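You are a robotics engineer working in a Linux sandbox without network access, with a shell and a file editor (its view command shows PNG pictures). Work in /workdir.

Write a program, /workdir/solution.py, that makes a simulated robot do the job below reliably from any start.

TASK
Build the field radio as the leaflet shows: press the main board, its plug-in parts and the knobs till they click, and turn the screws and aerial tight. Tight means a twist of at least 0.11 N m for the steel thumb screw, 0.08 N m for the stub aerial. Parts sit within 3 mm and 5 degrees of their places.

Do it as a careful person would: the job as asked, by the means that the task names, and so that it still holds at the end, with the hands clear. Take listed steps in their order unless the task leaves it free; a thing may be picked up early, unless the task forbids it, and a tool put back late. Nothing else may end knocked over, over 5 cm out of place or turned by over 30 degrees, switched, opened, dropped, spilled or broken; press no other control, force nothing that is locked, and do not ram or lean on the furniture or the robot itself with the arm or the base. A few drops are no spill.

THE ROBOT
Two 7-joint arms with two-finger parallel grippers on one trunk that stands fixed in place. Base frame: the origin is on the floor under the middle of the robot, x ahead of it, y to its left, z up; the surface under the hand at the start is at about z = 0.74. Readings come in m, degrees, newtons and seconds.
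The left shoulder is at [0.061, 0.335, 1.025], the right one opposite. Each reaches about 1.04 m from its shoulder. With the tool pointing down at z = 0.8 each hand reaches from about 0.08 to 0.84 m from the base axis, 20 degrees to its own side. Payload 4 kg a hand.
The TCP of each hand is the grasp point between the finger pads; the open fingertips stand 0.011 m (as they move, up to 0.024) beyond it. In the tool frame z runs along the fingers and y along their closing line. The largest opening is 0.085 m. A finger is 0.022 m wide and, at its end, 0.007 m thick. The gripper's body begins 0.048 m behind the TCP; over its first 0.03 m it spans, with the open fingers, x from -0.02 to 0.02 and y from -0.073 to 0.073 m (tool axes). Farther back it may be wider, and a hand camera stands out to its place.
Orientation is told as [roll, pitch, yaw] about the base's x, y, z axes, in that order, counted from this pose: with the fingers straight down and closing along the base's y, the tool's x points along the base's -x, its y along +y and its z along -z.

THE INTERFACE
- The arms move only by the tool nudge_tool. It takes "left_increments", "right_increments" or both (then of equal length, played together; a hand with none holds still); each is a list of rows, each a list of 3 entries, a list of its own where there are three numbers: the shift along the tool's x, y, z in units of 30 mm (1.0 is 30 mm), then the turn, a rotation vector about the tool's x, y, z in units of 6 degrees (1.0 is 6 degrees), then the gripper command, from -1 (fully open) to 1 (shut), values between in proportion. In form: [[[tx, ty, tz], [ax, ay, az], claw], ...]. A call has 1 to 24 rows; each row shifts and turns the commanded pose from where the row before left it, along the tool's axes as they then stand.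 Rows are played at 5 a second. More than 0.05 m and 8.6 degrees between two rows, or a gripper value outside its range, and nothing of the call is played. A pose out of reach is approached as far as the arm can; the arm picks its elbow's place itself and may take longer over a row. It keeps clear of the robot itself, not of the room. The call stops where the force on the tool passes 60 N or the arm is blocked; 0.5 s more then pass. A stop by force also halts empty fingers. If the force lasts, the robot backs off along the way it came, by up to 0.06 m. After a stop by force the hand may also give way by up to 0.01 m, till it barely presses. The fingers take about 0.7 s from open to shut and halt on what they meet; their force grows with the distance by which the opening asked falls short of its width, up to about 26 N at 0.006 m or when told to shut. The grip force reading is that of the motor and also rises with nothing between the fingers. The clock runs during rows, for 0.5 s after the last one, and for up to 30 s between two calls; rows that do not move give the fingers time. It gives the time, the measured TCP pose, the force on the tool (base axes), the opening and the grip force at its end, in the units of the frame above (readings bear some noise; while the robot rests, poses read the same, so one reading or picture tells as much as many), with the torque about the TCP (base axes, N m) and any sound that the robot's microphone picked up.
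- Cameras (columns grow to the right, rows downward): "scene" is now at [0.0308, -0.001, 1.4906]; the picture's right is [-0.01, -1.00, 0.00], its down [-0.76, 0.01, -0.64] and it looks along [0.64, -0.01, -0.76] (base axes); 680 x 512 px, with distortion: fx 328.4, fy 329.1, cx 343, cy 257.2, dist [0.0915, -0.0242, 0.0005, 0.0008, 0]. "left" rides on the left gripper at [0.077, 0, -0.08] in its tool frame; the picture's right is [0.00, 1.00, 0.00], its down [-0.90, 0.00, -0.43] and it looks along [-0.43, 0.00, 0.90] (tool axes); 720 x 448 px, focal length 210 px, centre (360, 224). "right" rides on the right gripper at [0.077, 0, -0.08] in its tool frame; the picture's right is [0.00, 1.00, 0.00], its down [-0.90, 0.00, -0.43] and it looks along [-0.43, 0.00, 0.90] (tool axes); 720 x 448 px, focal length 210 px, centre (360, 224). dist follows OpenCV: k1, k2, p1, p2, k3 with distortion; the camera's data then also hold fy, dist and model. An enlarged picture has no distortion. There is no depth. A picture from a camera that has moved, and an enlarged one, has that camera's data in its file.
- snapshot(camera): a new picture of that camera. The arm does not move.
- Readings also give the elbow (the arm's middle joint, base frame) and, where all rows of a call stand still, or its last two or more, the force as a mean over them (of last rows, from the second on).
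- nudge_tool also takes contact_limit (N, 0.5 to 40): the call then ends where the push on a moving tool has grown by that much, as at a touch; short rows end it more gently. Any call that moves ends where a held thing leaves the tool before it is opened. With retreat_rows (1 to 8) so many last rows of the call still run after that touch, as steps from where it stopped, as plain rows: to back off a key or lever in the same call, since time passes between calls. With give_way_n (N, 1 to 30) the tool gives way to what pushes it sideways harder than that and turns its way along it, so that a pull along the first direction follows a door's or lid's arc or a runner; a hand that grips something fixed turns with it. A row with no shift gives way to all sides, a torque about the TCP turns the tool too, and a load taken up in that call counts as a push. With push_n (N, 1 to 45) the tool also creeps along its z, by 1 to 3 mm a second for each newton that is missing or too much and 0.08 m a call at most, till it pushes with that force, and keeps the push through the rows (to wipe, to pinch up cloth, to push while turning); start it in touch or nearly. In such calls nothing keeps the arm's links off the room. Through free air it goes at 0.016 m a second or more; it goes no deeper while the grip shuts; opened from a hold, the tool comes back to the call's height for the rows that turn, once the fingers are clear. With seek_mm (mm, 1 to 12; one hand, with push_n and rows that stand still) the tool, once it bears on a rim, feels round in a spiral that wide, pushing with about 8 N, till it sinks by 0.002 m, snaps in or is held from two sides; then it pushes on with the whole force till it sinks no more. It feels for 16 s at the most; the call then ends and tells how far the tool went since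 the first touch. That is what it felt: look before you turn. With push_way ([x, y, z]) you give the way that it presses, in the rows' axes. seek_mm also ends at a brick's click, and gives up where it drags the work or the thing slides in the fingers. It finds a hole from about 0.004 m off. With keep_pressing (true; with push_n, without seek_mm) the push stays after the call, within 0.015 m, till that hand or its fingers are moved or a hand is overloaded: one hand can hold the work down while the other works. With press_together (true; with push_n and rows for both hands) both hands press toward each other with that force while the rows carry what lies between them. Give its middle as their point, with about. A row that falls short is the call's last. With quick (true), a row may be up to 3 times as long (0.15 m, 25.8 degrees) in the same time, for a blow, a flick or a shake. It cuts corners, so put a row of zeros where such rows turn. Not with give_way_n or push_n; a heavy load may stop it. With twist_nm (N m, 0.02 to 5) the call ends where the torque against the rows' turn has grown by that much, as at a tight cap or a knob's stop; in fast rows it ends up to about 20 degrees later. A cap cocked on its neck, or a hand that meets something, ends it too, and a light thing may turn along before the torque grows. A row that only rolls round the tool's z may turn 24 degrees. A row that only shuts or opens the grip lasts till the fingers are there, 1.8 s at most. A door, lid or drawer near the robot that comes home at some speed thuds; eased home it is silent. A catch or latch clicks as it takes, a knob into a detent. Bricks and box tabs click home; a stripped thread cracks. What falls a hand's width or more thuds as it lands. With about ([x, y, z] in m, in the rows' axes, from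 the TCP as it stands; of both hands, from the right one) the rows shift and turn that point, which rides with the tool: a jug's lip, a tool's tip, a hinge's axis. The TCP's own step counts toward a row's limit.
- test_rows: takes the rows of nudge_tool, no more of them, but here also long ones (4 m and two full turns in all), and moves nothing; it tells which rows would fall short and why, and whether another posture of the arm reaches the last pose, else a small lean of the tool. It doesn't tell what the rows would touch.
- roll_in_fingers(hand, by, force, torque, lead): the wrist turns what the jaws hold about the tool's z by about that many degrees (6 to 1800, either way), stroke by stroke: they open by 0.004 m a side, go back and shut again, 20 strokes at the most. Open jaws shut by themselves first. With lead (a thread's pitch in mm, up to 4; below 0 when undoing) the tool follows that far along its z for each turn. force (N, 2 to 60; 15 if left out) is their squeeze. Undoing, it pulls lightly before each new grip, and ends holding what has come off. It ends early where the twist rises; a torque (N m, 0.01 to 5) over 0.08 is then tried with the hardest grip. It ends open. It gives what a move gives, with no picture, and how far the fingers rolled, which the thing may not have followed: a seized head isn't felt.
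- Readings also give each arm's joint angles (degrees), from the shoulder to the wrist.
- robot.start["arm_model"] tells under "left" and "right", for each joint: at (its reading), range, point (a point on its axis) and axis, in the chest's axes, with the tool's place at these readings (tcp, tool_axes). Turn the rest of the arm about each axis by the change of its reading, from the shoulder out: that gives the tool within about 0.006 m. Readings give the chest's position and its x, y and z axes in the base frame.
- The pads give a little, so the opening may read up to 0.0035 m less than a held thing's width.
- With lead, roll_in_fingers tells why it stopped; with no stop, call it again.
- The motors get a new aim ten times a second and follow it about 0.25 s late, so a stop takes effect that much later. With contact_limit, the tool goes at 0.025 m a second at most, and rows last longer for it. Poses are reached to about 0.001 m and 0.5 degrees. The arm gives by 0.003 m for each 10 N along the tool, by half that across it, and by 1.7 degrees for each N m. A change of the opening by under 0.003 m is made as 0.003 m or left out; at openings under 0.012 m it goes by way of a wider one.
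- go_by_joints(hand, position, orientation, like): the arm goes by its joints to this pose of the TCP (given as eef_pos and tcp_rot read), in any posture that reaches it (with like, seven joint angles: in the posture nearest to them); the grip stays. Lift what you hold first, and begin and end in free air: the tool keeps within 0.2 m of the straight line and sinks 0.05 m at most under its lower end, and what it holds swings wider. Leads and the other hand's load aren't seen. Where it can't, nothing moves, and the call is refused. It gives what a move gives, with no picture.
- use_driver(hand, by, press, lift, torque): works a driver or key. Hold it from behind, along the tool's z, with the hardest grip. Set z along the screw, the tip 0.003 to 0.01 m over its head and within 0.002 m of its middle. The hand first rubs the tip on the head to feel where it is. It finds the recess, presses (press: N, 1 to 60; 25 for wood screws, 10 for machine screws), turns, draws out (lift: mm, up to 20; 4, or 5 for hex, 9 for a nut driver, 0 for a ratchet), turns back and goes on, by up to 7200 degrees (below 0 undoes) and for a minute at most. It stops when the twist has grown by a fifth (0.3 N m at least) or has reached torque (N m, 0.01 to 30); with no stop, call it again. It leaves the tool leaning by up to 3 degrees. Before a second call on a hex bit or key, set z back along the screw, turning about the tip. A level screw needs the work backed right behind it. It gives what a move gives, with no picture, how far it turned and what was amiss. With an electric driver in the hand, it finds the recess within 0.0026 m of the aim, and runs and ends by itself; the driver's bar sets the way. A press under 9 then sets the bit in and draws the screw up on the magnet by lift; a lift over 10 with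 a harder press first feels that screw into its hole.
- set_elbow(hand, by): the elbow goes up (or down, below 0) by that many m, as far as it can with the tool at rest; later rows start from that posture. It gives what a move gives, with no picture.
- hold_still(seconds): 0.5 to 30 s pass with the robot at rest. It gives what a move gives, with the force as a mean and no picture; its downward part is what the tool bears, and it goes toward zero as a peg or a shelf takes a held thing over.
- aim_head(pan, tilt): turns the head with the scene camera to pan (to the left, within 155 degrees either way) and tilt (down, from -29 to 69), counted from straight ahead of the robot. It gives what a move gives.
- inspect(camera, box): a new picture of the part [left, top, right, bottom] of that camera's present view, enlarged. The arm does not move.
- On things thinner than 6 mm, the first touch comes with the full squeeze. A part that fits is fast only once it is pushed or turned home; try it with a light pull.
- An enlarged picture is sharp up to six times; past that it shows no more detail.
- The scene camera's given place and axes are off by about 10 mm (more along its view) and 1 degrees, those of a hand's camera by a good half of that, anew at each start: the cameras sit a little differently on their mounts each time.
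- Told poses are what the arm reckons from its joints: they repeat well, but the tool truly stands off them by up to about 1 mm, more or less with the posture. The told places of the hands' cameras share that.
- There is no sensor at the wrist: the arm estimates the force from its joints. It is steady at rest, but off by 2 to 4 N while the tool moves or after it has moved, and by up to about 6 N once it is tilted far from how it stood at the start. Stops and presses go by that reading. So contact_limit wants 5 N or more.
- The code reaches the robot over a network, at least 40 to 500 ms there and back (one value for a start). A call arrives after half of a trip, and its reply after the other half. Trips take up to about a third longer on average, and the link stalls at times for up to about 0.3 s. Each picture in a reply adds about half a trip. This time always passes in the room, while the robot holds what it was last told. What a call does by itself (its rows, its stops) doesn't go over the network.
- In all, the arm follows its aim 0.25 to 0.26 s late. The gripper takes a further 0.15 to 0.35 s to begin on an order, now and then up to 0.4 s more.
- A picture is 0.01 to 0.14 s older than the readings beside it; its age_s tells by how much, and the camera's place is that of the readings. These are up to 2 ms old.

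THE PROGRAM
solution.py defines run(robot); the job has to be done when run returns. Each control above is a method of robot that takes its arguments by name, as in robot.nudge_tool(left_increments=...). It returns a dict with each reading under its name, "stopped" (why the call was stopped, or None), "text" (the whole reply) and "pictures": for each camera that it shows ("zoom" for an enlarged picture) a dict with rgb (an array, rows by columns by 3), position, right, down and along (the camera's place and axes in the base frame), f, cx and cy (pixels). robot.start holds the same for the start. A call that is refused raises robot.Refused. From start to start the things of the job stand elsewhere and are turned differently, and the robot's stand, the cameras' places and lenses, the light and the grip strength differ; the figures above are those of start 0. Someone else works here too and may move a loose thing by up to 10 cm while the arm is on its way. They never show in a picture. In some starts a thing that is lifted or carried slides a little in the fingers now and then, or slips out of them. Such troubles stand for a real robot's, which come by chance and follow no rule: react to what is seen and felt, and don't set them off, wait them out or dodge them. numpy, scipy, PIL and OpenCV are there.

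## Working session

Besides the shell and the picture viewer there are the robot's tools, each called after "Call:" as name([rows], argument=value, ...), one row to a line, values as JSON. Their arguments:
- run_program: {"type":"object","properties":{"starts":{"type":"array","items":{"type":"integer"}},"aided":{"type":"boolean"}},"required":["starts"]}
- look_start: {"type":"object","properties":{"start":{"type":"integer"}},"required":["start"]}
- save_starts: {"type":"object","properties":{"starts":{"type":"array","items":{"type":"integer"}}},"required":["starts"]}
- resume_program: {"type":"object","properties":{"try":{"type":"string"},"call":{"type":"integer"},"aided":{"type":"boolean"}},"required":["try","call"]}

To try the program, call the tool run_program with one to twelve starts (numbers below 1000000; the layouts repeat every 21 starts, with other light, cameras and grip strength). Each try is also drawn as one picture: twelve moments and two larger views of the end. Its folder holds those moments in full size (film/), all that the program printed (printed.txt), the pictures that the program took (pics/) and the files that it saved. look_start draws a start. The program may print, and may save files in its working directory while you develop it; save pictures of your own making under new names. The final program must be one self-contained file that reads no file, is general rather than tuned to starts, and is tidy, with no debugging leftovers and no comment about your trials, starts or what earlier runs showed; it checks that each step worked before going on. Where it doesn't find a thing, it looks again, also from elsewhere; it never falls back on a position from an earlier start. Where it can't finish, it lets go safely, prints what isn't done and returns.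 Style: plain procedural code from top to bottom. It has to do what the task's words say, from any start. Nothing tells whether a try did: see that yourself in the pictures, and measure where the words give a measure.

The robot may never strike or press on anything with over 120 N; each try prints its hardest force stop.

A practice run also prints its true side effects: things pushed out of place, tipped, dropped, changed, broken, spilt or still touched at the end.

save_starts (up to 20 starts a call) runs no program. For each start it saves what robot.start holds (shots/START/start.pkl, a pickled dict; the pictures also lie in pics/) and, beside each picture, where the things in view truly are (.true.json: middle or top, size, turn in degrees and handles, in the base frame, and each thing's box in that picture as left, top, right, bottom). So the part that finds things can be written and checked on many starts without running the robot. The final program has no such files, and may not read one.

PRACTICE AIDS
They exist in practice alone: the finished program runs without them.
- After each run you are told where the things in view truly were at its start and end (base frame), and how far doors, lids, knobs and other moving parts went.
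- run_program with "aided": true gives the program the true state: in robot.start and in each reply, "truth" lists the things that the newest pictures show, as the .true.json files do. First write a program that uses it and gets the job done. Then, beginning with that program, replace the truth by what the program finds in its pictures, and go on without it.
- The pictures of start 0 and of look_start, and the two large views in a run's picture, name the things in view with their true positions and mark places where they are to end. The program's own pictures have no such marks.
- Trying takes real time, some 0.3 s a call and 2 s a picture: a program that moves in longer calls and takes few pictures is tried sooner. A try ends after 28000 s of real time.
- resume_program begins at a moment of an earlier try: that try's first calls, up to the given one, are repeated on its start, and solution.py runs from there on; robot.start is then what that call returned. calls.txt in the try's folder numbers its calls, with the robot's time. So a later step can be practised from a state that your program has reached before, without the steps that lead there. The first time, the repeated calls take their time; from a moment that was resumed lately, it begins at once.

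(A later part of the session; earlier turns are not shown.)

```bash
cd /workdir; cat src/h_job.py
```

```text
# ---------------------------------------------------------------- looking closely

# From above, only their gold pads tell which way round these keyed modules lie.
PADDED = ('tuner', 'display')


def round_about(point, width):
    return point + box(width, width, -width / 4, width / 4)


def blocked(job, target, sights, *but):
    """Which of these lines of sight from a target are blocked."""
    return clearance(padded(relief_of(job, *but), 5), target + sights[:, None] * np.linspace(0.1, 1, 40)[:, None]) < 0


def stereo_views(job, hand, tool, thing):
    """Two near views of a thing from different sides, with the hand turned as it is at the tool pose."""
    target = middle_of(thing)
    offsets = grid(span(100, 25), span(100, 25), (40, 60, 80, 105, 130))
    tools = pose(offsets) @ tool
    across, down, ahead = apply(inverse(tools @ MOUNT), target).T
    sights = apply(tools, MOUNT[:3, 3]) - target
    cost = (np.linalg.norm(sights, axis=1) / 80 + (angle_between(sights, Z) - 40).clip(0) / 15 + np.linalg.norm(offsets, axis=1) / 200
            + 10 * (np.abs(across / ahead) - 0.7).clip(0) + 10 * (np.abs(down / ahead + 0.35) - 0.3).clip(0)
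            + 2 * blocked(job, target, sights, thing))
    usable = np.flatnonzero(in_reach(hand, tools, 2) & (headroom(job, hand, tools) > 15))
    if len(usable) < 2:
        job['beyond'][hand].append(tool)
        raise Trouble(f'the {hand} hand finds no room to look')
    pairs = cost[usable, None] + 1.2 * cost[usable] - angle_between(sights[usable, None], sights[usable]).clip(max=28) / 6
    views = []
    for i in np.unravel_index(pairs.argmin(), pairs.shape):
        travel(job, hand, tools[usable[i]])
        views.append(picture(job, hand, round_about(target, thing['model']['size'].max() + 25)))
    return views


def stands_up(T):
    return T[2, 2] > 0.94


def rolled_up(kind, T):
    """A round thing that lies on its side, told with its x axis upward."""
    lying = (kind == 'buzzer' or MODELS[kind]['fold'] == ROUND) and abs(T[2, 2]) < 0.94
    return T @ spin(lying * np.degrees(np.arctan2(T[2, 1], T[2, 0])))


def at_rest(job, kind, T):
    """The pose nearest to T in which a thing would lie at rest, in the bar or on the level."""
    m, ups, T = MODELS[kind], ways_to_rest(kind), rolled_up(kind, T)
    for perch in perches(job, kind):
        if apart(m, T, perch) < 7:
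            return perch
    T = about(swing(T[:3, :3] @ ups[(ups @ T[2, :3]).argmax()], Z), apply(T, m['middle'])) @ T
    return shift(z=-clearance(job['ground'], apply(T, m['corners']))) @ T


def fit_lying(job, views, thing):
    """The pose of a loose thing near its noted place, and how sure that is; lying at rest counts in favour of a pose."""
    kind, m, middle = thing['kind'], thing['model'], middle_of(thing)
    free, level = (1, 1, 1, 3, 3, 3), (1.5, 1.5, 0.4, 0.2, 0.2, 4)
    found = [polish(views, m, [thing['pose']], (3, 3, 3, 6, 6, 6))[0], fit_at(job, views, kind, middle)[0]]
    found = [T for T in found if T is not None]
    resting = [at_rest(job, kind, T) for T in [thing['pose'], *found]]
    if kind not in UPRIGHT:
        poses = shift(*middle[:2], job['ground'][cells_of(middle)]) @ laid_down(m, ways_to_rest(kind), 7.5)
        resting += [rolled_up(kind, T) for T in best_of(views, m, poses, grid(span(9, 1.5), span(9, 1.5), [0]), 0.8, 4, 2.5)]
    fits = [(settle(views, m, T, free), 0) for T in found]
    fits += [(settle(views, m, refine(views, m, T, level, (2, 1.2, 0.8)), level), 0.1) for T in resting]
    poses, favour = map(np.array, zip(*fits))
    score = np.mean([[scores([view], m, T[None], grid(span(1, 0.5), span(1, 0.5), [0])).max() for T in poses] for view in views], 0)
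    merit = np.array([support(views, m, T) for T in poses]) + 0.5 * score / max(score.max(), CLEAR[kind])
    DEV['fits'] = [(versus(kind, T), round(float(support(views, m, T)), 2), round(s)) for T, s in zip(poses, score)] #dev
    best = (merit + favour).argmax()
    return poses[best], merit[best]


def pads_shown(views, m, T):
    """How clearly the views show the gold pads of a module where this pose puts them."""
    total = 0
    for view in views:
        gold = np.log(view['image'] + 12) @ np.float32((0, 1.5, -1))
        for dot in m['dots'][~hidden_by(m, m['dots'] + 0.1 * Z, apply(inverse(T), view['pose'][:3, 3]))]:
            middle, ring = (project(view, apply(T, dot + rod(width, 0, 0, sides=12))) for width in (0.8, 2.6))
            if shown(view, ring).all():
                middle, ring = (gold[tuple(uv.round().astype(int).T[::-1])] for uv in (middle, ring))
                total += np.clip((middle.max() - np.median(ring)) / 0.2 - 1, -1, 1)
    return total


def look_closely(job, hand, thing, tool):
    """Measures where a loose thing lies."""
    kind, m, middle, before = thing['kind'], thing['model'], middle_of(thing), thing['pose']
    take_turn(job, hand)
    set_claw(job, hand, 85)
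    views = stereo_views(job, hand, tool, thing)
    T, merit = fit_lying(job, views, thing)
    keep('close', views, kind=kind, T=T, score=merit, before=before) #dev
    log('close', kind, round(merit, 2), 'moved', (apply(T, m['middle']) - middle).round(1), versus(kind, T)) #dev
    if merit < (0.95 if kind in UPRIGHT else 0.75):
        dismiss(job, thing)
        raise Trouble(f'the {kind} is not where it was')
    thing['plug seen'] &= np.linalg.norm(apply(T, m['middle']) - middle) < 4
    if thing['plug seen']:
        T = min(T @ spin(np.arange(0, 360, 2)), key=lambda twin: gap(twin, before)[1])
    elif kind in PADDED:
        ahead = pads_shown(views, m, T) - pads_shown(views, m, T @ spin(180))
        thing['pads read'] = abs(ahead) > 1 or stands_up(T)
        T = T @ spin(180 * (thing['pads read'] and (ahead < 0) != thing['reversed']))
        log('pads', round(float(ahead), 1), thing['reversed'], versus(kind, T)) #dev
    put(thing, rolled_up(kind, T))
    update_relief(job)


def look_at_plug(job, hand, thing):
    """Finds from a low view of its square plug how the standing buzzer is turned."""
    m, T = thing['model'], thing['pose']
    sights = apply(spin(np.arange(0, 360, 30)), (1, 0, 0.5))
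    sights = np.vstack([sights * distance for distance in (150, 190, 240)])
    cost = np.linalg.norm(sights, axis=1) / 60 + 9 * blocked(job, T[:3, 3], sights, thing)
    view = look(job, hand, zip(T[:3, 3] + sights, cost), round_about(middle_of(thing), 30))
    thing['plug seen'] = True
    if view:
        T = refine([view], m, T, (1, 1, 0.5, 1, 1, 1), (1.2, 0.8, 0.5))
        view['screens'] = [(model(m['solids'][1:]), T)]
        plug, turns = model(m['solids'][:1], 0.4), spin(np.arange(0, 90, 3))
        merit = np.array([support([view], plug, twin, 0.35) for twin in T @ turns])
        merit += 0.5 * (np.roll(merit, 1) + np.roll(merit, -1))
        keep('plug', [view], kind='buzzer', T=T) #dev
        put(thing, thing['pose'] @ turns[merit.argmax()])
        log('plug', merit.round(2), versus('buzzer', thing['pose'])) #dev


def fit_held(view, m, held):
    """How a thing sits between the fingers, by a view in the tool's frame.

    One view tells little of depth, so the likelier mishaps are preferred: none, or a slide downward.
    """
    pinch = (fingertip(view['opening']) - 4) * Z
    sight, down = unit(np.array([pinch - view['pose'][:3, 3], -view['tool'][2, :3]]) * (1, 0, 1))
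    aside = np.cross(Y, sight)
    reaches = (2, 1.2, 0.7, 0.5) if m['size'].max() > 100 else (1, 0.6, 0.4)
    mishaps = np.r_[grid([0], span(3.6, 1.2)), grid(np.arange(2.5, 11, 1.5), [0])]
    fits, merit = [], []
    for slide, step in mishaps:
        start = pose(slide * down + step * aside) @ held
        fits.append(refine([view], m, start, (0.6, 0.4, 0.12, 1, 0.5, 1), reaches, np.c_[aside, Y, sight]))
        off = np.linalg.norm((apply(fits[-1] @ inverse(held), pinch) - pinch - slide * down) * (1, 0, 1))
        odds = 0.04 * off ** 2 / (1 + off / 2) + 0.07 * (slide > 0) + 0.004 * slide
        merit.append(support([view], m, fits[-1], 0.4) - odds)
    DEV['held'] = mishaps[np.argmax(merit)], round(merit[3], 2), round(max(merit), 2) #dev
    return fits[np.argmax(merit)] if max(merit) > 0.15 else held


def measure_held(job, hand):
    thing, held = job['held'][hand]
    m = thing['model']
    view = picture(job, hand, round_about(apply(tool_of(job, hand) @ held, m['middle']), m['size'].max() + 8))
    view['pose'] = inverse(view['tool']) @ view['pose']
    view['screens'] = [(job['radio'], inverse(view['tool']) @ case_of(job)['pose'])]
    job['held'][hand] = thing, fit_held(view, m, held)
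    keep('held', [view], kind=thing['kind'], T=job['held'][hand][1], before=held) #dev
    log('held', thing['kind'], *DEV['held'], six_of(job['held'][hand][1] @ inverse(held), apply(held, m['middle'])), versus(thing['kind'], view['tool'] @ job['held'][hand][1])) #dev
    check_hold(job, hand)


def followed(job, views, m, T):
    """Where a thing stands now that stood on the mat at T; None if the views don't show it."""
    for view in views:
        if view['load']:
            blank(view, view['load'][0]['model']['solids'], view['tool'] @ view['load'][1], 4)
    spread = (1.5, 1.5, 1, 0.3, 0.3, 0.7)
    T = shift(*T[:2, 3], job['mat'][2, 3]) @ spin(rotvec_of(T)[2])
    fit = settle(views, m, best_fit(views, m, [T, refine(views, m, T, spread, (3, 2, 1.5))], spread), spread)
    if support(views, m, fit) < 0.5:
        far = best_fit(views, m, best_of(views, m, T @ spin(span(6, 1.5)), grid(span(15, 1), span(15, 1), [0]), 1, 4, 2), spread)
        fit = far if support(views, m, far) > support(views, m, fit) + 0.15 else fit
    keep('followed', views, kind='bar' if m is MODELS['bar'] else 'radio', T=fit, before=T, parts=[(t['kind'], t['seat']) for t in fitted(job)]) #dev
    log('bar' if m is MODELS['bar'] else 'radio', round(support(views, m, fit), 2), six_of(fit @ inverse(T), T[:3, 3]), 'at', fit[:3, 3].round(1)) #dev
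    return fit if support(views, m, fit) > 0.25 else None


def measure_base(job, base, views):
    """Finds anew where the bar stands, or the case with all that is fitted to it."""
    if base['kind'] == 'bar':
        T = followed(job, views, base['model'], base['pose'])
        if T is None:
            lose(base, middle_of(base))
            raise Trouble('the bar is not where it was')
        put(base, T)
    elif (T := followed(job, views, job['radio'], base['pose'])) is not None:
        for thing in fitted(job):
            put(thing, T @ thing['seat'])
    update_relief(job)


# ---------------------------------------------------------------- taking and putting down

def above_by(job, hand, tool):
    return tool_of(job, hand)[2, 3] - tool[2, 3]


def sink(job, hand, tool, limit):
    """Moves over a pose and then straight down to it, ready to stop at a touch; tells how far it fell short.

    A long way down is aimed anew near its end if the arm has strayed, as it may when stretched out.
    """
    for goal in [shift(z=9) @ tool] * int(above_by(job, hand, tool) > 18) + [tool]:
        over = shift(z=above_by(job, hand, goal) - 2) @ goal
        if play(job, hand, np.concatenate([straight(tool_of(job, hand), over), straight(over, goal, 4)]), contact_limit=limit)['stopped']:
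            break
        if goal is not tool and gap(tool_of(job, hand), goal)[0] < 1.3:
            job['tool'][hand] = goal
    return above_by(job, hand, tool)


def lower(job, hand, tool, limit):
    height = np.clip(-headroom(job, hand, tool), 20, 60)
    travel(job, hand, shift(z=height) @ tool)
    return sink(job, hand, tool, limit)


def rise(job, hand, height=40):
    play(job, hand, drawn_in(hand, straight(tool_of(job, hand), shift(z=height) @ tool_of(job, hand), 12)))


def press(job, hand, force, **options):
    """Pushes down; a hard push is aimed a little inward, since the arm gives outward."""
    tool = tool_of(job, hand)
    way = unit(-Z - 0.15 * (force > 12) * unit(arm_of(hand, tool) * (1, 1, 0)))
    stay(job, hand, 8, push_n=force, push_way=(way @ tool[:3, :3]).tolist(), **options)


def shove(job, thing, plan):
    """Pushes a thing that can't be pinched where it lies."""
    hand, stroke = plan['hand'], plan['stroke']
    forget_setbacks(job)
    if stroke is None:
        raise Trouble(f"there is no way to take hold of the {thing['kind']}")
    take_turn(job, hand)
    set_claw(job, hand, 0)
    if lower(job, hand, plan['tool'], 8) < 3:
        move(job, hand, pose(stroke) @ plan['tool'], 3, contact_limit=8)
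        put(thing, pose(SHOVE * unit(stroke)) @ thing['pose'])
        update_relief(job)
    rise(job, hand)


def pick_up(job, thing, seats):
    """Takes hold of a thing with a grip that serves to bring it nearer to a seat."""
    kind, plan = thing['kind'], plan_for(job, thing, seats)
    for _ in range(4):
        hand = plan['hand']
        look_closely(job, hand, thing, plan['tool'])
        if (seat := seat_under(job, thing, seats)) is not None:
            return seat_in(job, thing, seat)
        if kind == 'buzzer' and stands_up(thing['pose']) and not thing['plug seen']:
            look_at_plug(job, hand, thing)
            plan = plan_for(job, thing, seats)
            continue
        plan = plan_for(job, thing, seats, hand)
        if plan['hand'] == hand and gap(plan['tool'], tool_of(job, hand))[1] < 40:
            break
    if 'stroke' in plan:
        return shove(job, thing, plan)
    hand, opening = plan['hand'], plan['width'] + plan['spare']
    take_turn(job, hand)
    set_claw(job, hand, opening)
    short = lower(job, hand, plan['tool'], 10)
    if short < 2:
        grip(job, hand, 0)
    log('pick', kind, hand, 'short', round(short, 1), 'width', plan['width'], round(opening_of(job, hand), 1), 'lean', lean_of(plan['tool']).round(), 'spare', plan['spare'], 'off', six_of(inverse(plan['tool']) @ tool_of(job, hand), np.zeros(3))) #dev
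    if short >= 2 or abs(opening_of(job, hand) - plan['width'] + 1) > (10 if plan['rough'] else 4):
        grip(job, hand, opening)
        rise(job, hand)
        thing['misses'] += 1
        job['beyond'][hand] += [plan['tool']] * (thing['misses'] > 1)
        raise Trouble(f'the fingers missed the {kind}')
    thing['taken at'] = tool_of(job, hand)
    off = about(inverse(thing['taken at']) @ plan['start'] @ plan['grip'], -20 * Z)
    job['held'][hand] = thing, about(step_of(np.r_[off[:3, 3], rotvec_of(off)] * (1, 0, 1, 0, 1, 0)), 20 * Z) @ inverse(plan['grip'])
    put(thing, None)
    update_relief(job)
    rise(job, hand, 35)
    measure_held(job, hand)
    if plan['rough']:
        set_down(job, hand, plan['goal'])


def let_go(job, hand):
    thing, held = job['held'][hand]
    put(thing, tool_of(job, hand) @ held)
    job['held'][hand] = None
    update_relief(job)
    grip(job, hand, opening_of(job, hand) + TIGHT)
    rise(job, hand)


def line_up(job, hand, base, seat):
    """Holds the thing just above a seat, which is given in the frame of its base; gives the tool's pose when it is home."""
    thing, views = job['held'][hand][0], []
< truncated lines 304-316 >
...ld stop it that far from home; tells whether it found the way in."""
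    job['click'] = False
    short = sink(job, hand, shift(z=-1) @ home, 6) - 1
    log('FEED', job['held'][hand][0]['kind'], 'short', round(short, 1), 'rim', rim, 'lean', lean_of(home).round(), 'off', (tool_of(job, hand) - home)[:2, 3].round(1)) #dev
    if rim - 1.5 < short < rim + 3:
        press(job, hand, 10, seek_mm=3)
        log('SOUGHT', 'short', round(above_by(job, hand, home), 1), 'off', (tool_of(job, hand) - home)[:2, 3].round(1)) #dev
        aside = np.linalg.norm((tool_of(job, hand) - home)[:2, 3])
        return job['click'] or aside < 5 and above_by(job, hand, home) < max(short - 1.5, rim - 0.7)
    return short < rim


def set_down(job, hand, place):
    """Puts the held thing on the mat, or a screw into the bar."""
    kind = job['held'][hand][0]['kind']
    if kind == 'screw' and stands_up(place):
        bar = named(job, 'bar')[0]
        landed = feed_in(job, hand, line_up(job, hand, bar, inverse(bar['pose']) @ place), 9)
    else:
        travel(job, hand, shift(z=25) @ place @ inverse(job['held'][hand][1]))
        measure_held(job, hand)
        short = sink(job, hand, shift(z=-2) @ place @ inverse(job['held'][hand][1]), 5) - 2
        log('set down, short', round(short, 1)) #dev
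        landed = short < 6 + 4 * len(job['spoilt'])
    if not landed:
        rise(job, hand)
        job['spoilt'].append(place[:3, 3])
        raise Trouble(f'the {kind} could not be put down there')
    let_go(job, hand)


def put_aside(job, hand):
    """Puts the held thing on the handiest free place, or else back where it was taken from."""
    thing, held = job['held'][hand]
    places = resting_places(job, thing)
    tools = places @ inverse(held)
    cost = strain(job, hand, tools) + np.linalg.norm(tools[:, :3, 3] - tool_of(job, hand)[:3, 3], axis=1) / 500
    i = np.isfinite(cost)
    cost[i] += crowding(room_round(job, thing), tools[i], np.full(i.sum(), round(opening_of(job, hand))), False)
    if np.isfinite(cost).any():
        return set_down(job, hand, places[cost.argmin()])
    lower(job, hand, thing['taken at'], 5)
    let_go(job, hand)


# ---------------------------------------------------------------- the leaflet's steps

# In the leaflet's order: each part's seats in the case, and how far above them the rim of its opening would stop it.
BOARD, LID = shift(*BOARD_AT, 10.3), shift(z=32)
SEATS = {'board': [BOARD],
         'processor': [BOARD @ shift(-18, 0, 2.6)], 'tuner': [BOARD @ shift(-52, 0, 2.6)], 'display': [BOARD @ shift(56, 0, 2.6)],
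         'crystal': [BOARD @ shift(5, 0, 2.6)], 'buzzer': [BOARD @ shift(25, 0, 2.6)],
         'battery': [shift(*BAY_AT, 4)], 'shield': [BOARD @ shift(-52, 0, 1.6)],
         'lid': [LID],
         'screw': [LID @ shift(x, y, -2) for x, y in CORNERS],
         'knob': [LID @ shift(x, y, 9.5) for x, y in SHAFTS],
         'aerial': [LID @ shift(*STUD_AT, 10)]}
RIMS = {'board': 4.5, 'battery': 6.8, 'shield': 3.9, 'lid': 4, 'screw': 8.7, 'knob': 9.5}
SILENT = ('battery', 'lid')
# These are pushed home with the fingertips, since a grip can't push them hard or squarely enough.
BROAD = ('processor', 'tuner', 'display', 'shield')
# The degrees that each thread takes at least; a twist that rises sooner is tried again with a straighter grip.
THREADS = {'screw': 1950, 'aerial': 1350}
PRESS_AT = {'board': (5, 0, 9.6), 'processor': (0, 3, 11), 'lid': (-5, 10, 37)}


def case_of(job):
    return named(job, 'case')[0]


def free_seats(job, kind):
    """All the poses in which a part of this kind may still be fitted."""
    taken = [thing['seat'] for thing in named(job, kind) if thing['seat'] is not None]
    seats = [seat for seat in SEATS[kind] if all(gap(seat, other)[0] > 1 for other in taken)]
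    return np.concatenate([twins_of(MODELS[kind], case_of(job)['pose'] @ seat) for seat in seats])


def on_show(job):
    """The fitted things that the lid doesn't hide."""
    closed = any(thing['kind'] == 'lid' for thing in fitted(job))
    return [thing for thing in fitted(job) if not closed or thing['kind'] in ('case', 'lid', 'screw', 'knob', 'aerial')]


def update_radio(job):
    job['radio'] = model([carried(s, thing['seat']) for thing in on_show(job) for s in thing['model']['solids']], 2)
    update_relief(job)


def seat_in(job, thing, seat):
    thing['seat'] = seat
    put(thing, case_of(job)['pose'] @ seat)
    update_radio(job)


def seat_under(job, thing, seats):
    """That one of the seats, in the case's frame, in which a thing stands already; or None."""
    seat = seats[apart({**thing['model'], 'fold': 1}, thing['pose'], seats).argmin()]
    x, y, z = apply(inverse(seat), thing['pose'][:3, 3])
    if np.hypot(x, y) < 2 and z < (7.5 if thing['kind'] in TORQUES else 2) and gap(seat, thing['pose'])[1] < 12:
        return inverse(case_of(job)['pose']) @ seat


def unseat(job, thing):
    thing.update({'seat': None, 'fast': False, 'plug seen': False})
    update_radio(job)
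    raise Trouble(f"the {thing['kind']} is not in its place")


def sits_right(job, views, thing):
    """Whether the views show a fitted thing all the way down in its seat."""
    m, screens = thing['model'], [(other['model'], other['pose']) for other in on_show(job) if other is not thing]
    views = [{**view, 'screens': screens} for view in views]
    fits = [refine(views, m, shift(z=z) @ thing['pose'], (0.6, 0.6, 1, 2, 2, 2), (1, 0.7, 0.5)) for z in (0, 2.5, 5, 7.5)]
    merit = np.array([support(views, m, T) for T in fits]) - (0, 0.05, 0.05, 0.05)
    log('sits', thing['kind'], merit.round(2), six_of(fits[merit.argmax()] @ inverse(thing['pose']), middle_of(thing)), versus(thing['kind'], thing['pose'])) #dev
    return merit.max() > 0.3 and apart(m, thing['pose'], fits[merit.argmax()]) < 2


def confirm(job, hand, thing):
    views = [picture(job, hand, round_about(middle_of(thing), max(100, thing['model']['size'].max() + 30)))]
    measure_base(job, case_of(job), views)
    thing['fast'] = sits_right(job, views, thing)


def review(job):
    """Looks the radio over from two sides; what doesn't seem to sit right will be pressed or turned again."""
    case = case_of(job)
    middle, points = case['pose'][:3, 3], apply(case['pose'], box(230, 130, 0, 60))
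    hand = 'left' if middle[1] > 0 else 'right'
    views = [look(job, hand, [(middle + (-back, side * away, 210), 0) for back in (60, 120) for away in (60, 110)], points) for side in (-1, 1)]
    views = [view for view in views if view]
    if views:
        measure_base(job, case, views)
        hidden = ['case'] + ['tuner'] * bool(named(job, 'shield')[0]['fast'])
        for thing in on_show(job):
            thing['fast'] &= thing['kind'] in hidden or sits_right(job, views, thing)


def turn_tight(job, hand, thing):
    """Rolls a screw or the aerial in the fingers till the twist is reached, and leaves it."""
    kind, (middle, _, width, _) = thing['kind'], PINCHES[thing['kind']][0]
    for _ in range(9):
        text = call(job, 'roll_in_fingers', hand=hand, by=540, torque=TORQUES[kind], lead=1.0)['text']
        thing['rolled'] += sum(map(float, re.findall(r'fingers rolled: ([\d.]+)', text)))
        tight = 'rose to the torque' in text
        log('ROLLED', kind, 'axis off', (apply(tool_of(job, hand), (fingertip(width) - 5) * Z) - apply(thing['pose'], middle)).round(1), 'lean', lean_of(tool_of(job, hand)).round(1)) #dev
        tight = tight or DEV.get('quick', lambda job, thing: False)(job, thing) #dev
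        if tight or 'nothing' in text:
            break
        set_claw(job, hand, width + ROOMY)
        move(job, hand, pose(apply(thing['pose'], middle), tool_of(job, hand)[:3, :3]) @ shift(z=5 - fingertip(width)), contact_limit=10)
    grip(job, hand, 85 if kind == 'aerial' else width + ROOMY)
    rise(job, hand, 80 if kind == 'aerial' else 40)
    if not tight:
        unseat(job, thing)


def back_out(job, hand, home):
    """Withdraws a thing that did not go in; every other time, a keyed one is taken to be the wrong way round."""
    thing, held = job['held'][hand]
    rise(job, hand)
    thing['misfits'] += 1
    if thing['kind'] in PADDED and thing['misfits'] % 2 == 0:
        thing['reversed'] ^= thing['pads read']
        job['held'][hand] = thing, held @ spin(180)
    if thing['misfits'] % 3 == 0:
        job['beyond'][hand] += [home] * (thing['misfits'] > 3)
        thing['plug seen'] = False
        raise Trouble(f"the {thing['kind']} did not go in")


def insert(job, hand, goal):
    """Fits the held thing into its seat."""
    thing, case = job['held'][hand][0], case_of(job)
    kind, seat = thing['kind'], inverse(case['pose']) @ goal
    home = line_up(job, hand, case, seat)
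    checkpoint(job, 'lined up ' + kind) #dev
    if not feed_in(job, hand, home, RIMS.get(kind, 7)):
        return back_out(job, hand, home)
    press(job, hand, 5 if kind in TORQUES else 12 if kind in SILENT else 20)
    if not job['click'] and kind not in (*TORQUES, *SILENT, *BROAD):
        press(job, hand, 28)
    short = above_by(job, hand, home)
    log('PRESSED', kind, job['click'], 'short', round(short, 1)) #dev
    if not job['click'] and not -5 < short < (9 if kind in TORQUES else 5):
        return back_out(job, hand, home)
    if kind in TORQUES:
        job['held'][hand], thing['rolled'] = None, 0
        seat_in(job, thing, seat)
        turn_tight(job, hand, thing)
        home_already = thing['rolled'] > THREADS[kind]
    else:
        let_go(job, hand)
        seat_in(job, thing, seat)
        thing['clicked'] = job['click']
        home_already = short < 2 and (thing['clicked'] or kind in SILENT) and kind not in BROAD
    if home_already:
        confirm(job, hand, thing)


def handiest(job, tools, extra):
    """Of these tool poses, leaned at need, the one that either hand takes most easily."""
    options = [(hand, leaned(hand, tools)) for hand in HANDS]
    costs = np.array([strain(job, hand, poses) + lean_of(poses) / 4 + extra(poses) for hand, poses in options])
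    h, i = np.unravel_index(costs.argmin(), costs.shape)
    if not np.isfinite(costs[h, i]):
        raise Trouble('no hand gets there')
    return HANDS[h], options[h][1][i]


def come_over(job, hand, tool, opening):
    """Brings the empty hand above a pose at the radio and looks; gives that pose as the radio now stands."""
    case = case_of(job)
    local = inverse(case['pose']) @ tool
    take_turn(job, hand)
    set_claw(job, hand, opening)
    travel(job, hand, shift(z=45) @ tool)
    measure_base(job, case, [picture(job, hand, round_about(apply(tool, 24 * Z), 110))])
    return case['pose'] @ local


def secure(job, thing):
    """Turns a fitted thing tight once more, or presses it home with the fingertips and feels how high it stands."""
    kind, upright = thing['kind'], spin(np.arange(0, 360, 15)) @ DOWN
    if kind in TORQUES:
        middle, _, width, _ = PINCHES[kind][0]
        hand, tool = handiest(job, pose(apply(thing['pose'], middle)) @ upright @ shift(z=5 - fingertip(width)), lambda poses: 0)
        tool = come_over(job, hand, tool, 85 if kind == 'aerial' else width + ROOMY)
        if sink(job, hand, tool, 10) > 4:
            rise(job, hand)
            unseat(job, thing)
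        turn_tight(job, hand, thing)
    else:
        tips, top = gripper_points(0)[0], apply(thing['pose'], PRESS_AT.get(kind, thing['model']['size'] * Z))
        relief = relief_of(job)
        hand, tool = handiest(job, pose(top) @ upright @ shift(z=-fingertip(0)), lambda poses: -clearance(padded(relief, 1), apply(poses, tips)))
        tool = come_over(job, hand, shift(z=-clearance(relief, apply(tool, tips))) @ tool, 0)
        job['click'] = thing['clicked'] or kind in SILENT
        if sink(job, hand, shift(z=-5) @ tool, 6) > 1:
            press(job, hand, 15 if kind in SILENT else 34)
            if not job['click']:
                press(job, hand, 42)
        thing['clicked'] = job['click']
        height = above_by(job, hand, tool)
        log('FELT', kind, job['click'], round(height, 1), versus(kind, thing['pose'])) #dev
        rise(job, hand)
        if not -3.5 < height < 2:
            unseat(job, thing)
    thing['fast'] = True


def work_left(job):
    """The kinds of part, in the leaflet's order, that are not all fast yet."""
    return [kind for kind in SEATS if sum(thing['fast'] for thing in named(job, kind)) < len(SEATS[kind])]


def hand_with(job, thing):
    return next((hand for hand in HANDS if job['held'][hand] and job['held'][hand][0] is thing), None)


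def advance(job, kind):
    """Does the next bit of work on the parts of one kind."""
    things = [thing for thing in named(job, kind) if not thing['fast'] and (thing['pose'] is not None or hand_with(job, thing))]
    if not any(hand_with(job, thing) for thing in things):
        free_hands(job)
        if kind == 'screw' and missing(job, 'bar'):
            return search(job, 'bar')
        if strayed(job, kind) or not things:
            return search(job, kind)
    thing = min(things, key=lambda thing: (not hand_with(job, thing), thing['seat'] is None, thing['troubles'], 'taken at' not in thing))
    job['at work'], hand = thing, hand_with(job, thing)
    if thing['seat'] is not None:
        secure(job, thing)
    elif hand:
        plan = plan_for(job, thing, free_seats(job, kind), hand)
        (insert if plan['seated'] else set_down)(job, hand, plan['goal'])
    else:
        pick_up(job, thing, free_seats(job, kind))
    if thing['fast']:
        forget_setbacks(job)
        if kind in ('shield', 'aerial') and kind not in job['reviewed']:
            job['reviewed'].append(kind)
            review(job)


def free_hands(job):
    for hand in HANDS:
        if job['held'][hand]:
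            put_aside(job, hand)


def attempt(step, job, *arguments):
    """Tells whether a step went through."""
    try:
        step(job, *arguments)
    except Trouble as trouble:
        print(f'Trouble: {trouble}.')
        log('TROUBLE', trouble) #dev
        update_relief(job)
        return False
    return True


def build(job):
    steps = dict.fromkeys(SEATS, 0)
    while (kinds := work_left(job)) and steps[kinds[0]] < 25 + 12 * len(SEATS[kinds[0]]) and job['vain searches'] < 5:
        steps[kinds[0]] += 1
        job['at work'] = None
        checkpoint(job, kinds[0]) #dev
        if not attempt(advance, job, kinds[0]):
            attempt(free_hands, job)
            if thing := job['at work']:
                thing['troubles'] += 1
                if thing['troubles'] % 4 == 0 and thing['pose'] is not None and thing['seat'] is None:
                    dismiss(job, thing)


def finish(job):
    any(attempt(free_hands, job) for _ in range(4))
    for hand in HANDS:
        attempt(park, job, hand)
    print(f"Not done: {', '.join(work_left(job))}." if work_left(job) else 'The radio is built.')


def run(robot):
    job = new_job(robot)
    if any(attempt(survey, job) for _ in range(3)):
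        build(job)
    finish(job)
```

```bash
cd /workdir; sed -n 298,320p src/h_job.py; cat src/e_robot.py
```

```text
    rise(job, hand)


def line_up(job, hand, base, seat):
    """Holds the thing just above a seat, which is given in the frame of its base; gives the tool's pose when it is home."""
    thing, views = job['held'][hand][0], []
    m = thing['model']
    lift = 5 - clearance(padded(relief_of(job), 2), apply(base['pose'] @ seat, m['edges'][:, 0]))
    for height in (lift + 35, lift):
        travel(job, hand, shift(z=height) @ base['pose'] @ seat @ inverse(job['held'][hand][1]))
        measure_held(job, hand)
        if thing['kind'] != 'lid':
            views.append(picture(job, hand, round_about(apply(base['pose'], seat[:3, 3]), max(100, m['size'].max() + 60))))
            measure_base(job, base, views)
    return base['pose'] @ seat @ inverse(job['held'][hand][1])


def feed_in(job, hand, home, rim):
    """Lowers the held thing into an opening whose rim would stop it that far from home; tells whether it found the way in."""
    job['click'] = False
    short = sink(job, hand, shift(z=-1) @ home, 6) - 1
    log('FEED', job['held'][hand][0]['kind'], 'short', round(short, 1), 'rim', rim, 'lean', lean_of(home).round(), 'off', (tool_of(job, hand) - home)[:2, 3].round(1)) #dev
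    if rim - 1.5 < short < rim + 3:


# ---------------------------------------------------------------- the arms

HANDS = ('left', 'right')
DOWN = turn((0, 180, 0))
SIDE = {'left': 1, 'right': -1}
SHOULDER = {'left': np.array([60, 330, 1025]), 'right': np.array([60, -330, 1025])}
UPPER_ARM, FOREARM, WRIST = 420.8, 314.3, 309.5
REACH = 730
PARKED = {'left': np.array([400, 520, 1020]), 'right': np.array([400, -520, 1020])}
MOUNT = shift(77, 0, -80) @ turn((0, -25.48, 0)) @ spin(90)


class Trouble(Exception):
    """A step did not work out; it may be tried again."""


def call(job, name, **arguments):
    try:
        reply = getattr(job['robot'], name)(**arguments)
    except job['robot'].Refused as refusal:
        raise Trouble(f'{name} was refused: {refusal}') from None
    trace(job, name, arguments, reply) #dev
    job['click'] |= bool(re.search('heard:.*(snap|click)', reply['text']))
    if 'left_eef_pos' in reply:
        take_readings(job, reply)
    return reply


def take_readings(job, reply):
    job['now'] = reply
    for hand in HANDS:
        axes = Rotation.from_euler('xyz', reply[f'{hand}_tcp_rot'], degrees=True).as_matrix()
        job['tool'][hand] = pose(1000 * np.array(reply[f'{hand}_eef_pos']), axes) @ DOWN


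def tool_of(job, hand):
    return job['tool'][hand]


def joints_of(job, hand):
    return job['now'][f'{hand}_joint angles']


def opening_of(job, hand):
    return 1000 * job['now'][f'{hand}_gripper_width']


def lean_of(T):
    """How far the tool is tilted from pointing down."""
    return angle_between(T[..., :3, 2], -Z)


def arm_of(hand, T):
    """From the shoulder to the middle of the wrist."""
    return T[..., :3, 3] - WRIST * T[..., :3, 2] - SHOULDER[hand]


def forearm_of(hand, T):
    """With the elbow up: the way the forearm points, and the way its underside faces."""
    arm = arm_of(hand, T)
    length = np.linalg.norm(arm, axis=-1, keepdims=True)
    slope = np.arccos(np.clip((length ** 2 + FOREARM ** 2 - UPPER_ARM ** 2) / (2 * length * FOREARM), -1, 1))
    ahead = unit(arm)
    up = unit(Z - ahead * ahead[..., 2:])
    return np.cos(slope) * ahead - np.sin(slope) * up, -np.sin(slope) * ahead - np.cos(slope) * up


def roll_of(hand, T):
    """About what the last joint reads at a tool pose."""
    forearm = forearm_of(hand, T)[0]
    across, along = np.sum(forearm * T[..., :3, 1], -1), np.sum(forearm * T[..., :3, 0], -1)
    return -SIDE[hand] * np.degrees(np.arctan2(across, along))


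def in_reach(hand, T, spare=0.0):
    """Whether the arm gets to a pose without overstretching and without its wrist flipping over."""
    arm, (forearm, underside), pointing = arm_of(hand, T), forearm_of(hand, T), T[..., :3, 2]
    return ((np.linalg.norm(arm, axis=-1) < REACH - spare) & (arm[..., 0] > 150) & (np.abs(roll_of(hand, T)) < 152)
            & (angle_between(forearm, pointing) < 108) & (angle_between(underside, pointing) < 76))


def drawn_in(hand, T):
    """Poses moved toward the shoulder where they are out of reach."""
    arm = arm_of(hand, T)
    excess = np.linalg.norm(arm[..., :2], axis=-1) - np.sqrt(REACH ** 2 - arm[..., 2] ** 2)
    return pose(-unit(arm * (1, 1, 0)) * excess.clip(0)[..., None]) @ T


def straight(A, B, step=48.0, angle=8.4):
    """Evenly spaced poses from A (left out) to B."""
    distance, turned = gap(A, B)
    count = max(1, int(np.ceil(max(distance / step, turned / angle))))
    s = np.arange(1, count + 1)[:, None] / count
    return pose(A[:3, 3] + s * (B[:3, 3] - A[:3, 3]), (A @ turn(s * rotvec_of(inverse(A) @ B)))[:, :3, :3])


def rows_of(job, hand, path):
    poses = np.concatenate([[tool_of(job, hand)], path])
    steps = inverse(poses[:-1]) @ poses[1:]
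    return [[(move / 30).tolist(), (rotvec / 6).tolist(), job['claw'][hand]]
            for move, rotvec in zip(steps[:, :3, 3], rotvec_of(steps))]


def check_hold(job, hand):
    if job['held'][hand] and ('left the tool' in str(job['now']['stopped']) or opening_of(job, hand) < 3):
        (thing, held), job['held'][hand] = job['held'][hand], None
        lose(thing, apply(tool_of(job, hand) @ held, thing['model']['middle']))
        raise Trouble(f"the {thing['kind']} slipped out of the fingers")


def play(job, hand, path, **options):
    rows = rows_of(job, hand, path)
    for i in range(0, len(rows), 24):
        reply = call(job, 'nudge_tool', **{f'{hand}_increments': rows[i:i + 24]}, **options)
        check_hold(job, hand)
        if reply['stopped']:
            break
    return reply


def move(job, hand, B, step=48.0, **options):
    return play(job, hand, straight(tool_of(job, hand), B, step), **options)


def stay(job, hand, rows=1, **options):
    return play(job, hand, [tool_of(job, hand)] * rows, **options)


def set_claw(job, hand, opening):
    job['claw'][hand] = float(np.clip(1 - opening / 42.5, -1, 1))


def grip(job, hand, opening):
    set_claw(job, hand, opening)
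    return stay(job, hand)


def feasible(job, hand, path):
    picks = np.unique(np.linspace(0, len(path) - 1, 24).round().astype(int))
    return 'every row' in call(job, 'test_rows', **{f'{hand}_increments': rows_of(job, hand, path[picks])})['text']


def crossings(job, hand, A, B):
    """Ways from A to B that move the wrist in a line, one for each sense of turning; the likelier comes first."""
    tilts = [rotvec_of(swing(-Z, T[:3, 2])) for T in (A, B)]
    yaws = [rotvec_of(turn(-tilt) @ T @ DOWN)[2] for tilt, T in zip(tilts, (A, B))]
    short = wrapped(yaws[1] - yaws[0])
    ways = []
    for sweep in (short, short - np.copysign(360, short)):
        s = np.linspace(0, 1, 61)[:, None]
        axes = (turn(tilts[0] + s * (tilts[1] - tilts[0])) @ spin(yaws[0] + s[:, 0] * sweep) @ DOWN)[:, :3, :3]
        wrists = [apply(T, -WRIST * Z) for T in (A, B)]
        position = wrists[0] + s * (wrists[1] - wrists[0]) + WRIST * axes[:, :, 2]
        position[:, 2] = A[2, 3] + s[:, 0] * (B[2, 3] - A[2, 3])
        way = pose(position, axes)
        rolls = np.unwrap(roll_of(hand, way), period=360)
        ways.append((abs(rolls[-1] - rolls[0] + joints_of(job, hand)[6]), way))
    return [way for _, way in sorted(ways, key=lambda item: item[0])]


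def headroom(job, hand, tools):
    """How far the hand and its load stay above everything at these poses."""
    points = np.vstack([p[::3] for p in gripper_points(round(max(opening_of(job, hand), 42.5 * (1 - job['claw'][hand]))))])
    if job['held'][hand]:
        thing, held = job['held'][hand]
        points = np.vstack([points, apply(held, thing['model']['edges'][::5, 0])])
    return clearance(job['padded relief'], apply(tools, points))


def lifted_clear(job, hand, way):
    """A way raised so that the hand and its load pass over everything."""
    heights = way[:, 2, 3] + np.maximum(0, 15 - headroom(job, hand, way))
    heights = np.minimum(np.maximum.accumulate(heights), np.maximum.accumulate(heights[::-1])[::-1])
    raised = way.copy()
    raised[:, 2, 3] = heights
    return np.concatenate([straight(way[0], raised[0], 4), raised[1:], straight(raised[-1], way[-1], 4)])


def paced(A, path):
    """As few poses of a path as the limits of a row allow."""
    poses = np.concatenate([[A], path])
    distance, angle = gap(poses[:-1], poses[1:])
    bends = angle_between(*(np.diff(poses[i:len(poses) - 1 + i, :3, 3], axis=0) + 1e-6 for i in (0, 1)))
    corners = np.r_[(bends > 35) & (np.minimum(distance[:-1], distance[1:]) > 1), True]
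    kept, last = [], A
    for i, T in enumerate(path):
        if corners[i] or np.any(np.greater(gap(last, path[i + 1]), (48, 8.4))):
            kept.extend(straight(last, T))
            last = T
    return np.array(kept)


def travel(job, hand, B):
    """Takes the tool to a pose, over whatever lies between."""
    B = drawn_in(hand, B)
    for _ in range(3):
        A = tool_of(job, hand)
        for way in crossings(job, hand, A, B) * (joints_of(job, hand)[5] > 0):
            path = paced(A, drawn_in(hand, lifted_clear(job, hand, way)))
            if len(path) < 4 or feasible(job, hand, path):
                play(job, hand, path)
                break
        else:
            change_posture(job, hand, B)
        if np.all(np.less(gap(tool_of(job, hand), B), (15, 3))):
            return raise_elbow(job, hand)
    job['beyond'][hand].append(B)
    raise Trouble(f'the {hand} arm did not get where it should')


def raise_elbow(job, hand):
    T = tool_of(job, hand)
    sag = (apply(T, -WRIST * Z) - FOREARM * forearm_of(hand, T)[0])[2] - 1000 * job['now'][f'{hand}_elbow'][2]
    if sag > 30:
        call(job, 'set_elbow', hand=hand, by=float(sag - 10) / 1000)
        check_hold(job, hand)


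def change_posture(job, hand, B):
    """Goes by the joints, well above the bench, where rows alone cannot."""
    A, above = drawn_in(hand, np.array([shift(z=max(0, 960 - T[2, 3])) @ T for T in (tool_of(job, hand), B)]))
    move(job, hand, A)
    call(job, 'go_by_joints', hand=hand, position=(above[:3, 3] / 1000).tolist(),
         orientation=Rotation.from_matrix((above @ DOWN)[:3, :3]).as_euler('xyz', degrees=True).tolist(),
         like=[*job['robot'].start[f'{hand}_joint angles'][:6], float(roll_of(hand, above))])
    check_hold(job, hand)


def park(job, hand):
    if np.linalg.norm(tool_of(job, hand)[:3, 3] - PARKED[hand]) > 30:
        poses = pose(PARKED[hand]) @ spin(np.arange(0, 360, 10)) @ DOWN
        travel(job, hand, poses[np.abs(roll_of(hand, poses) - np.clip(joints_of(job, hand)[6], -90, 90)).argmin()])


def take_turn(job, hand):
    """Gets the other arm out of the way."""
    park(job, HANDS[1 - HANDS.index(hand)])


# ---------------------------------------------------------------- the hand cameras

def camera_pose(picture):
    u, _, vt = np.linalg.svd(np.stack([picture['right'], picture['down'], picture['along']], 1))
    return pose(1000 * np.array(picture['position']), u @ vt)


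def wide_view(job, hand, T):
    """The geometry of the hand camera's whole picture with the tool at T."""
    lens = job['lens'][hand]
    return {'pose': T @ MOUNT @ lens['error'], 'f': lens['f'], 'centre': lens['centre']}


def view_of(job, hand, shot, point):
    """A picture of what lies round a point, made ready for searching and fitting.

    The camera's told place gives the tool's pose more steadily than a move's reply does, but for a constant offset.
    """
    lens, tool = job['lens'][hand], camera_pose(shot) @ inverse(MOUNT)
    lens['offsets'].append(tool[:3, 3] - tool_of(job, hand)[:3, 3])
    job['tool'][hand] = tool = pose(-np.median(lens['offsets'], axis=0)) @ tool
    view = {'hand': hand, 'tool': tool, 'pose': tool @ MOUNT @ lens['error'], 'f': shot['f'], 'cast': lens['cast'],
            'centre': np.array([shot['cx'], shot['cy']]) - 0.5, 'rgb': shot['rgb'], 'opening': opening_of(job, hand),
            'image': cv2.GaussianBlur(shot['rgb'].astype(np.float32), (0, 0), 0.8), 'load': job['held'][hand]}
    view['scale'] = scale_at(view, point)
    view['around'] = surroundings(view['rgb'], view['scale'])
    mask_fingers(view)
    return view


def mask_fingers(view):
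    view['mask'] = np.zeros(view['rgb'].shape[:2], np.uint8)
    blank(view, pad_solids(view['opening']) + finger_solids(view['opening']), view['tool'], view['f'] / 120)


def picture(job, hand, points):
    """A view enlarged as far as it can be with all these points in it."""
    size = job['lens'][hand]['size']
    uv = project(wide_view(job, hand, tool_of(job, hand)), points)
    half = size / 2 * np.clip((np.ptp(uv, axis=0) / size).max(), 1 / 6, 1)
    middle = np.clip((uv.min(0) + uv.max(0)) / 2, half, size - half)
    corners = [int(c) for c in np.r_[middle - half, middle + half].round()]
    return view_of(job, hand, call(job, 'inspect', camera=hand, box=corners)['pictures']['zoom'], points.mean(0))


TILTS = [np.zeros(3)] + [tilt * apply(spin(way), X) for tilt in (15, 30, 45, 60) for way in range(0, 360, 45)]
ATTITUDES = np.array([turn(tilt) @ spin(yaw) @ DOWN for tilt in TILTS for yaw in range(0, 360, 30)])


def look_pose(job, hand, eye, points, roll):
    """The handiest tool pose that puts the camera at the eye and shows the points ahead of the fingers, and its cost."""
    T = pose(eye - apply(ATTITUDES, MOUNT[:3, 3])) @ ATTITUDES
    seen = apply(inverse(T @ MOUNT), points)
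    across, down = np.moveaxis(seen[..., :2] / np.maximum(seen[..., 2:], 1), -1, 0)
    shown = (np.abs(across).max(1) < 1.3) & (down.min(1) > -1.0) & (down.max(1) < 0.45)
    cost = np.abs(roll_of(hand, T) - roll) / 60 + lean_of(T) / 40 + 2 * np.hypot(across.mean(1), down.mean(1))
    hand_points = np.vstack([p[::3] for p in gripper_points(85)])
    for i in sorted(np.flatnonzero(shown & in_reach(hand, T, 3)), key=cost.__getitem__):
        if clearance(job['padded relief'], apply(T[i], hand_points)) > 15:
            return T[i], cost[i]
    return None, np.inf


def look(job, hand, eyes, points, roll=None):
    """A view of the points from the best of the (eye, cost) pairs, or None where the hand gets to none."""
    roll = joints_of(job, hand)[6] if roll is None else roll
    options = [(*look_pose(job, hand, eye, points, roll), extra) for eye, extra in eyes]
    T = min(options, key=lambda option: option[1] + option[2])[0]
    if T is None:
        return None
    take_turn(job, hand)
    set_claw(job, hand, 85)
    travel(job, hand, T)
    return picture(job, hand, points)


def forget_setbacks(job):
    """Empties the lists of poses that a hand should avoid and of places where nothing could be put down."""
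    job['beyond'], job['spoilt'] = {hand: [] for hand in HANDS}, []


def new_job(robot):
    job = {'robot': robot, 'tool': {}, 'claw': dict.fromkeys(HANDS, -1.0), 'held': dict.fromkeys(HANDS), 'lens': {},
           'things': [], 'at work': None, 'click': False, 'reviewed': [], 'searches': 0, 'vain searches': 0, 'mistaken': [],
           'ground': np.full(PLAN_SIZE, TABLE + 140, np.float32)}
    forget_setbacks(job)
    take_readings(job, robot.start)
    update_relief(job)
    for hand in HANDS:
        first = robot.start['pictures'][hand]
        job['lens'][hand] = {'error': pose(), 'offsets': [], 'f': first['f'], 'centre': np.array([first['cx'], first['cy']]),
                             'size': np.array(first['rgb'].shape[1::-1])}
        job['lens'][hand]['cast'] = mat_tint(first['rgb'], wide_view(job, hand, tool_of(job, hand)))
    return job
```

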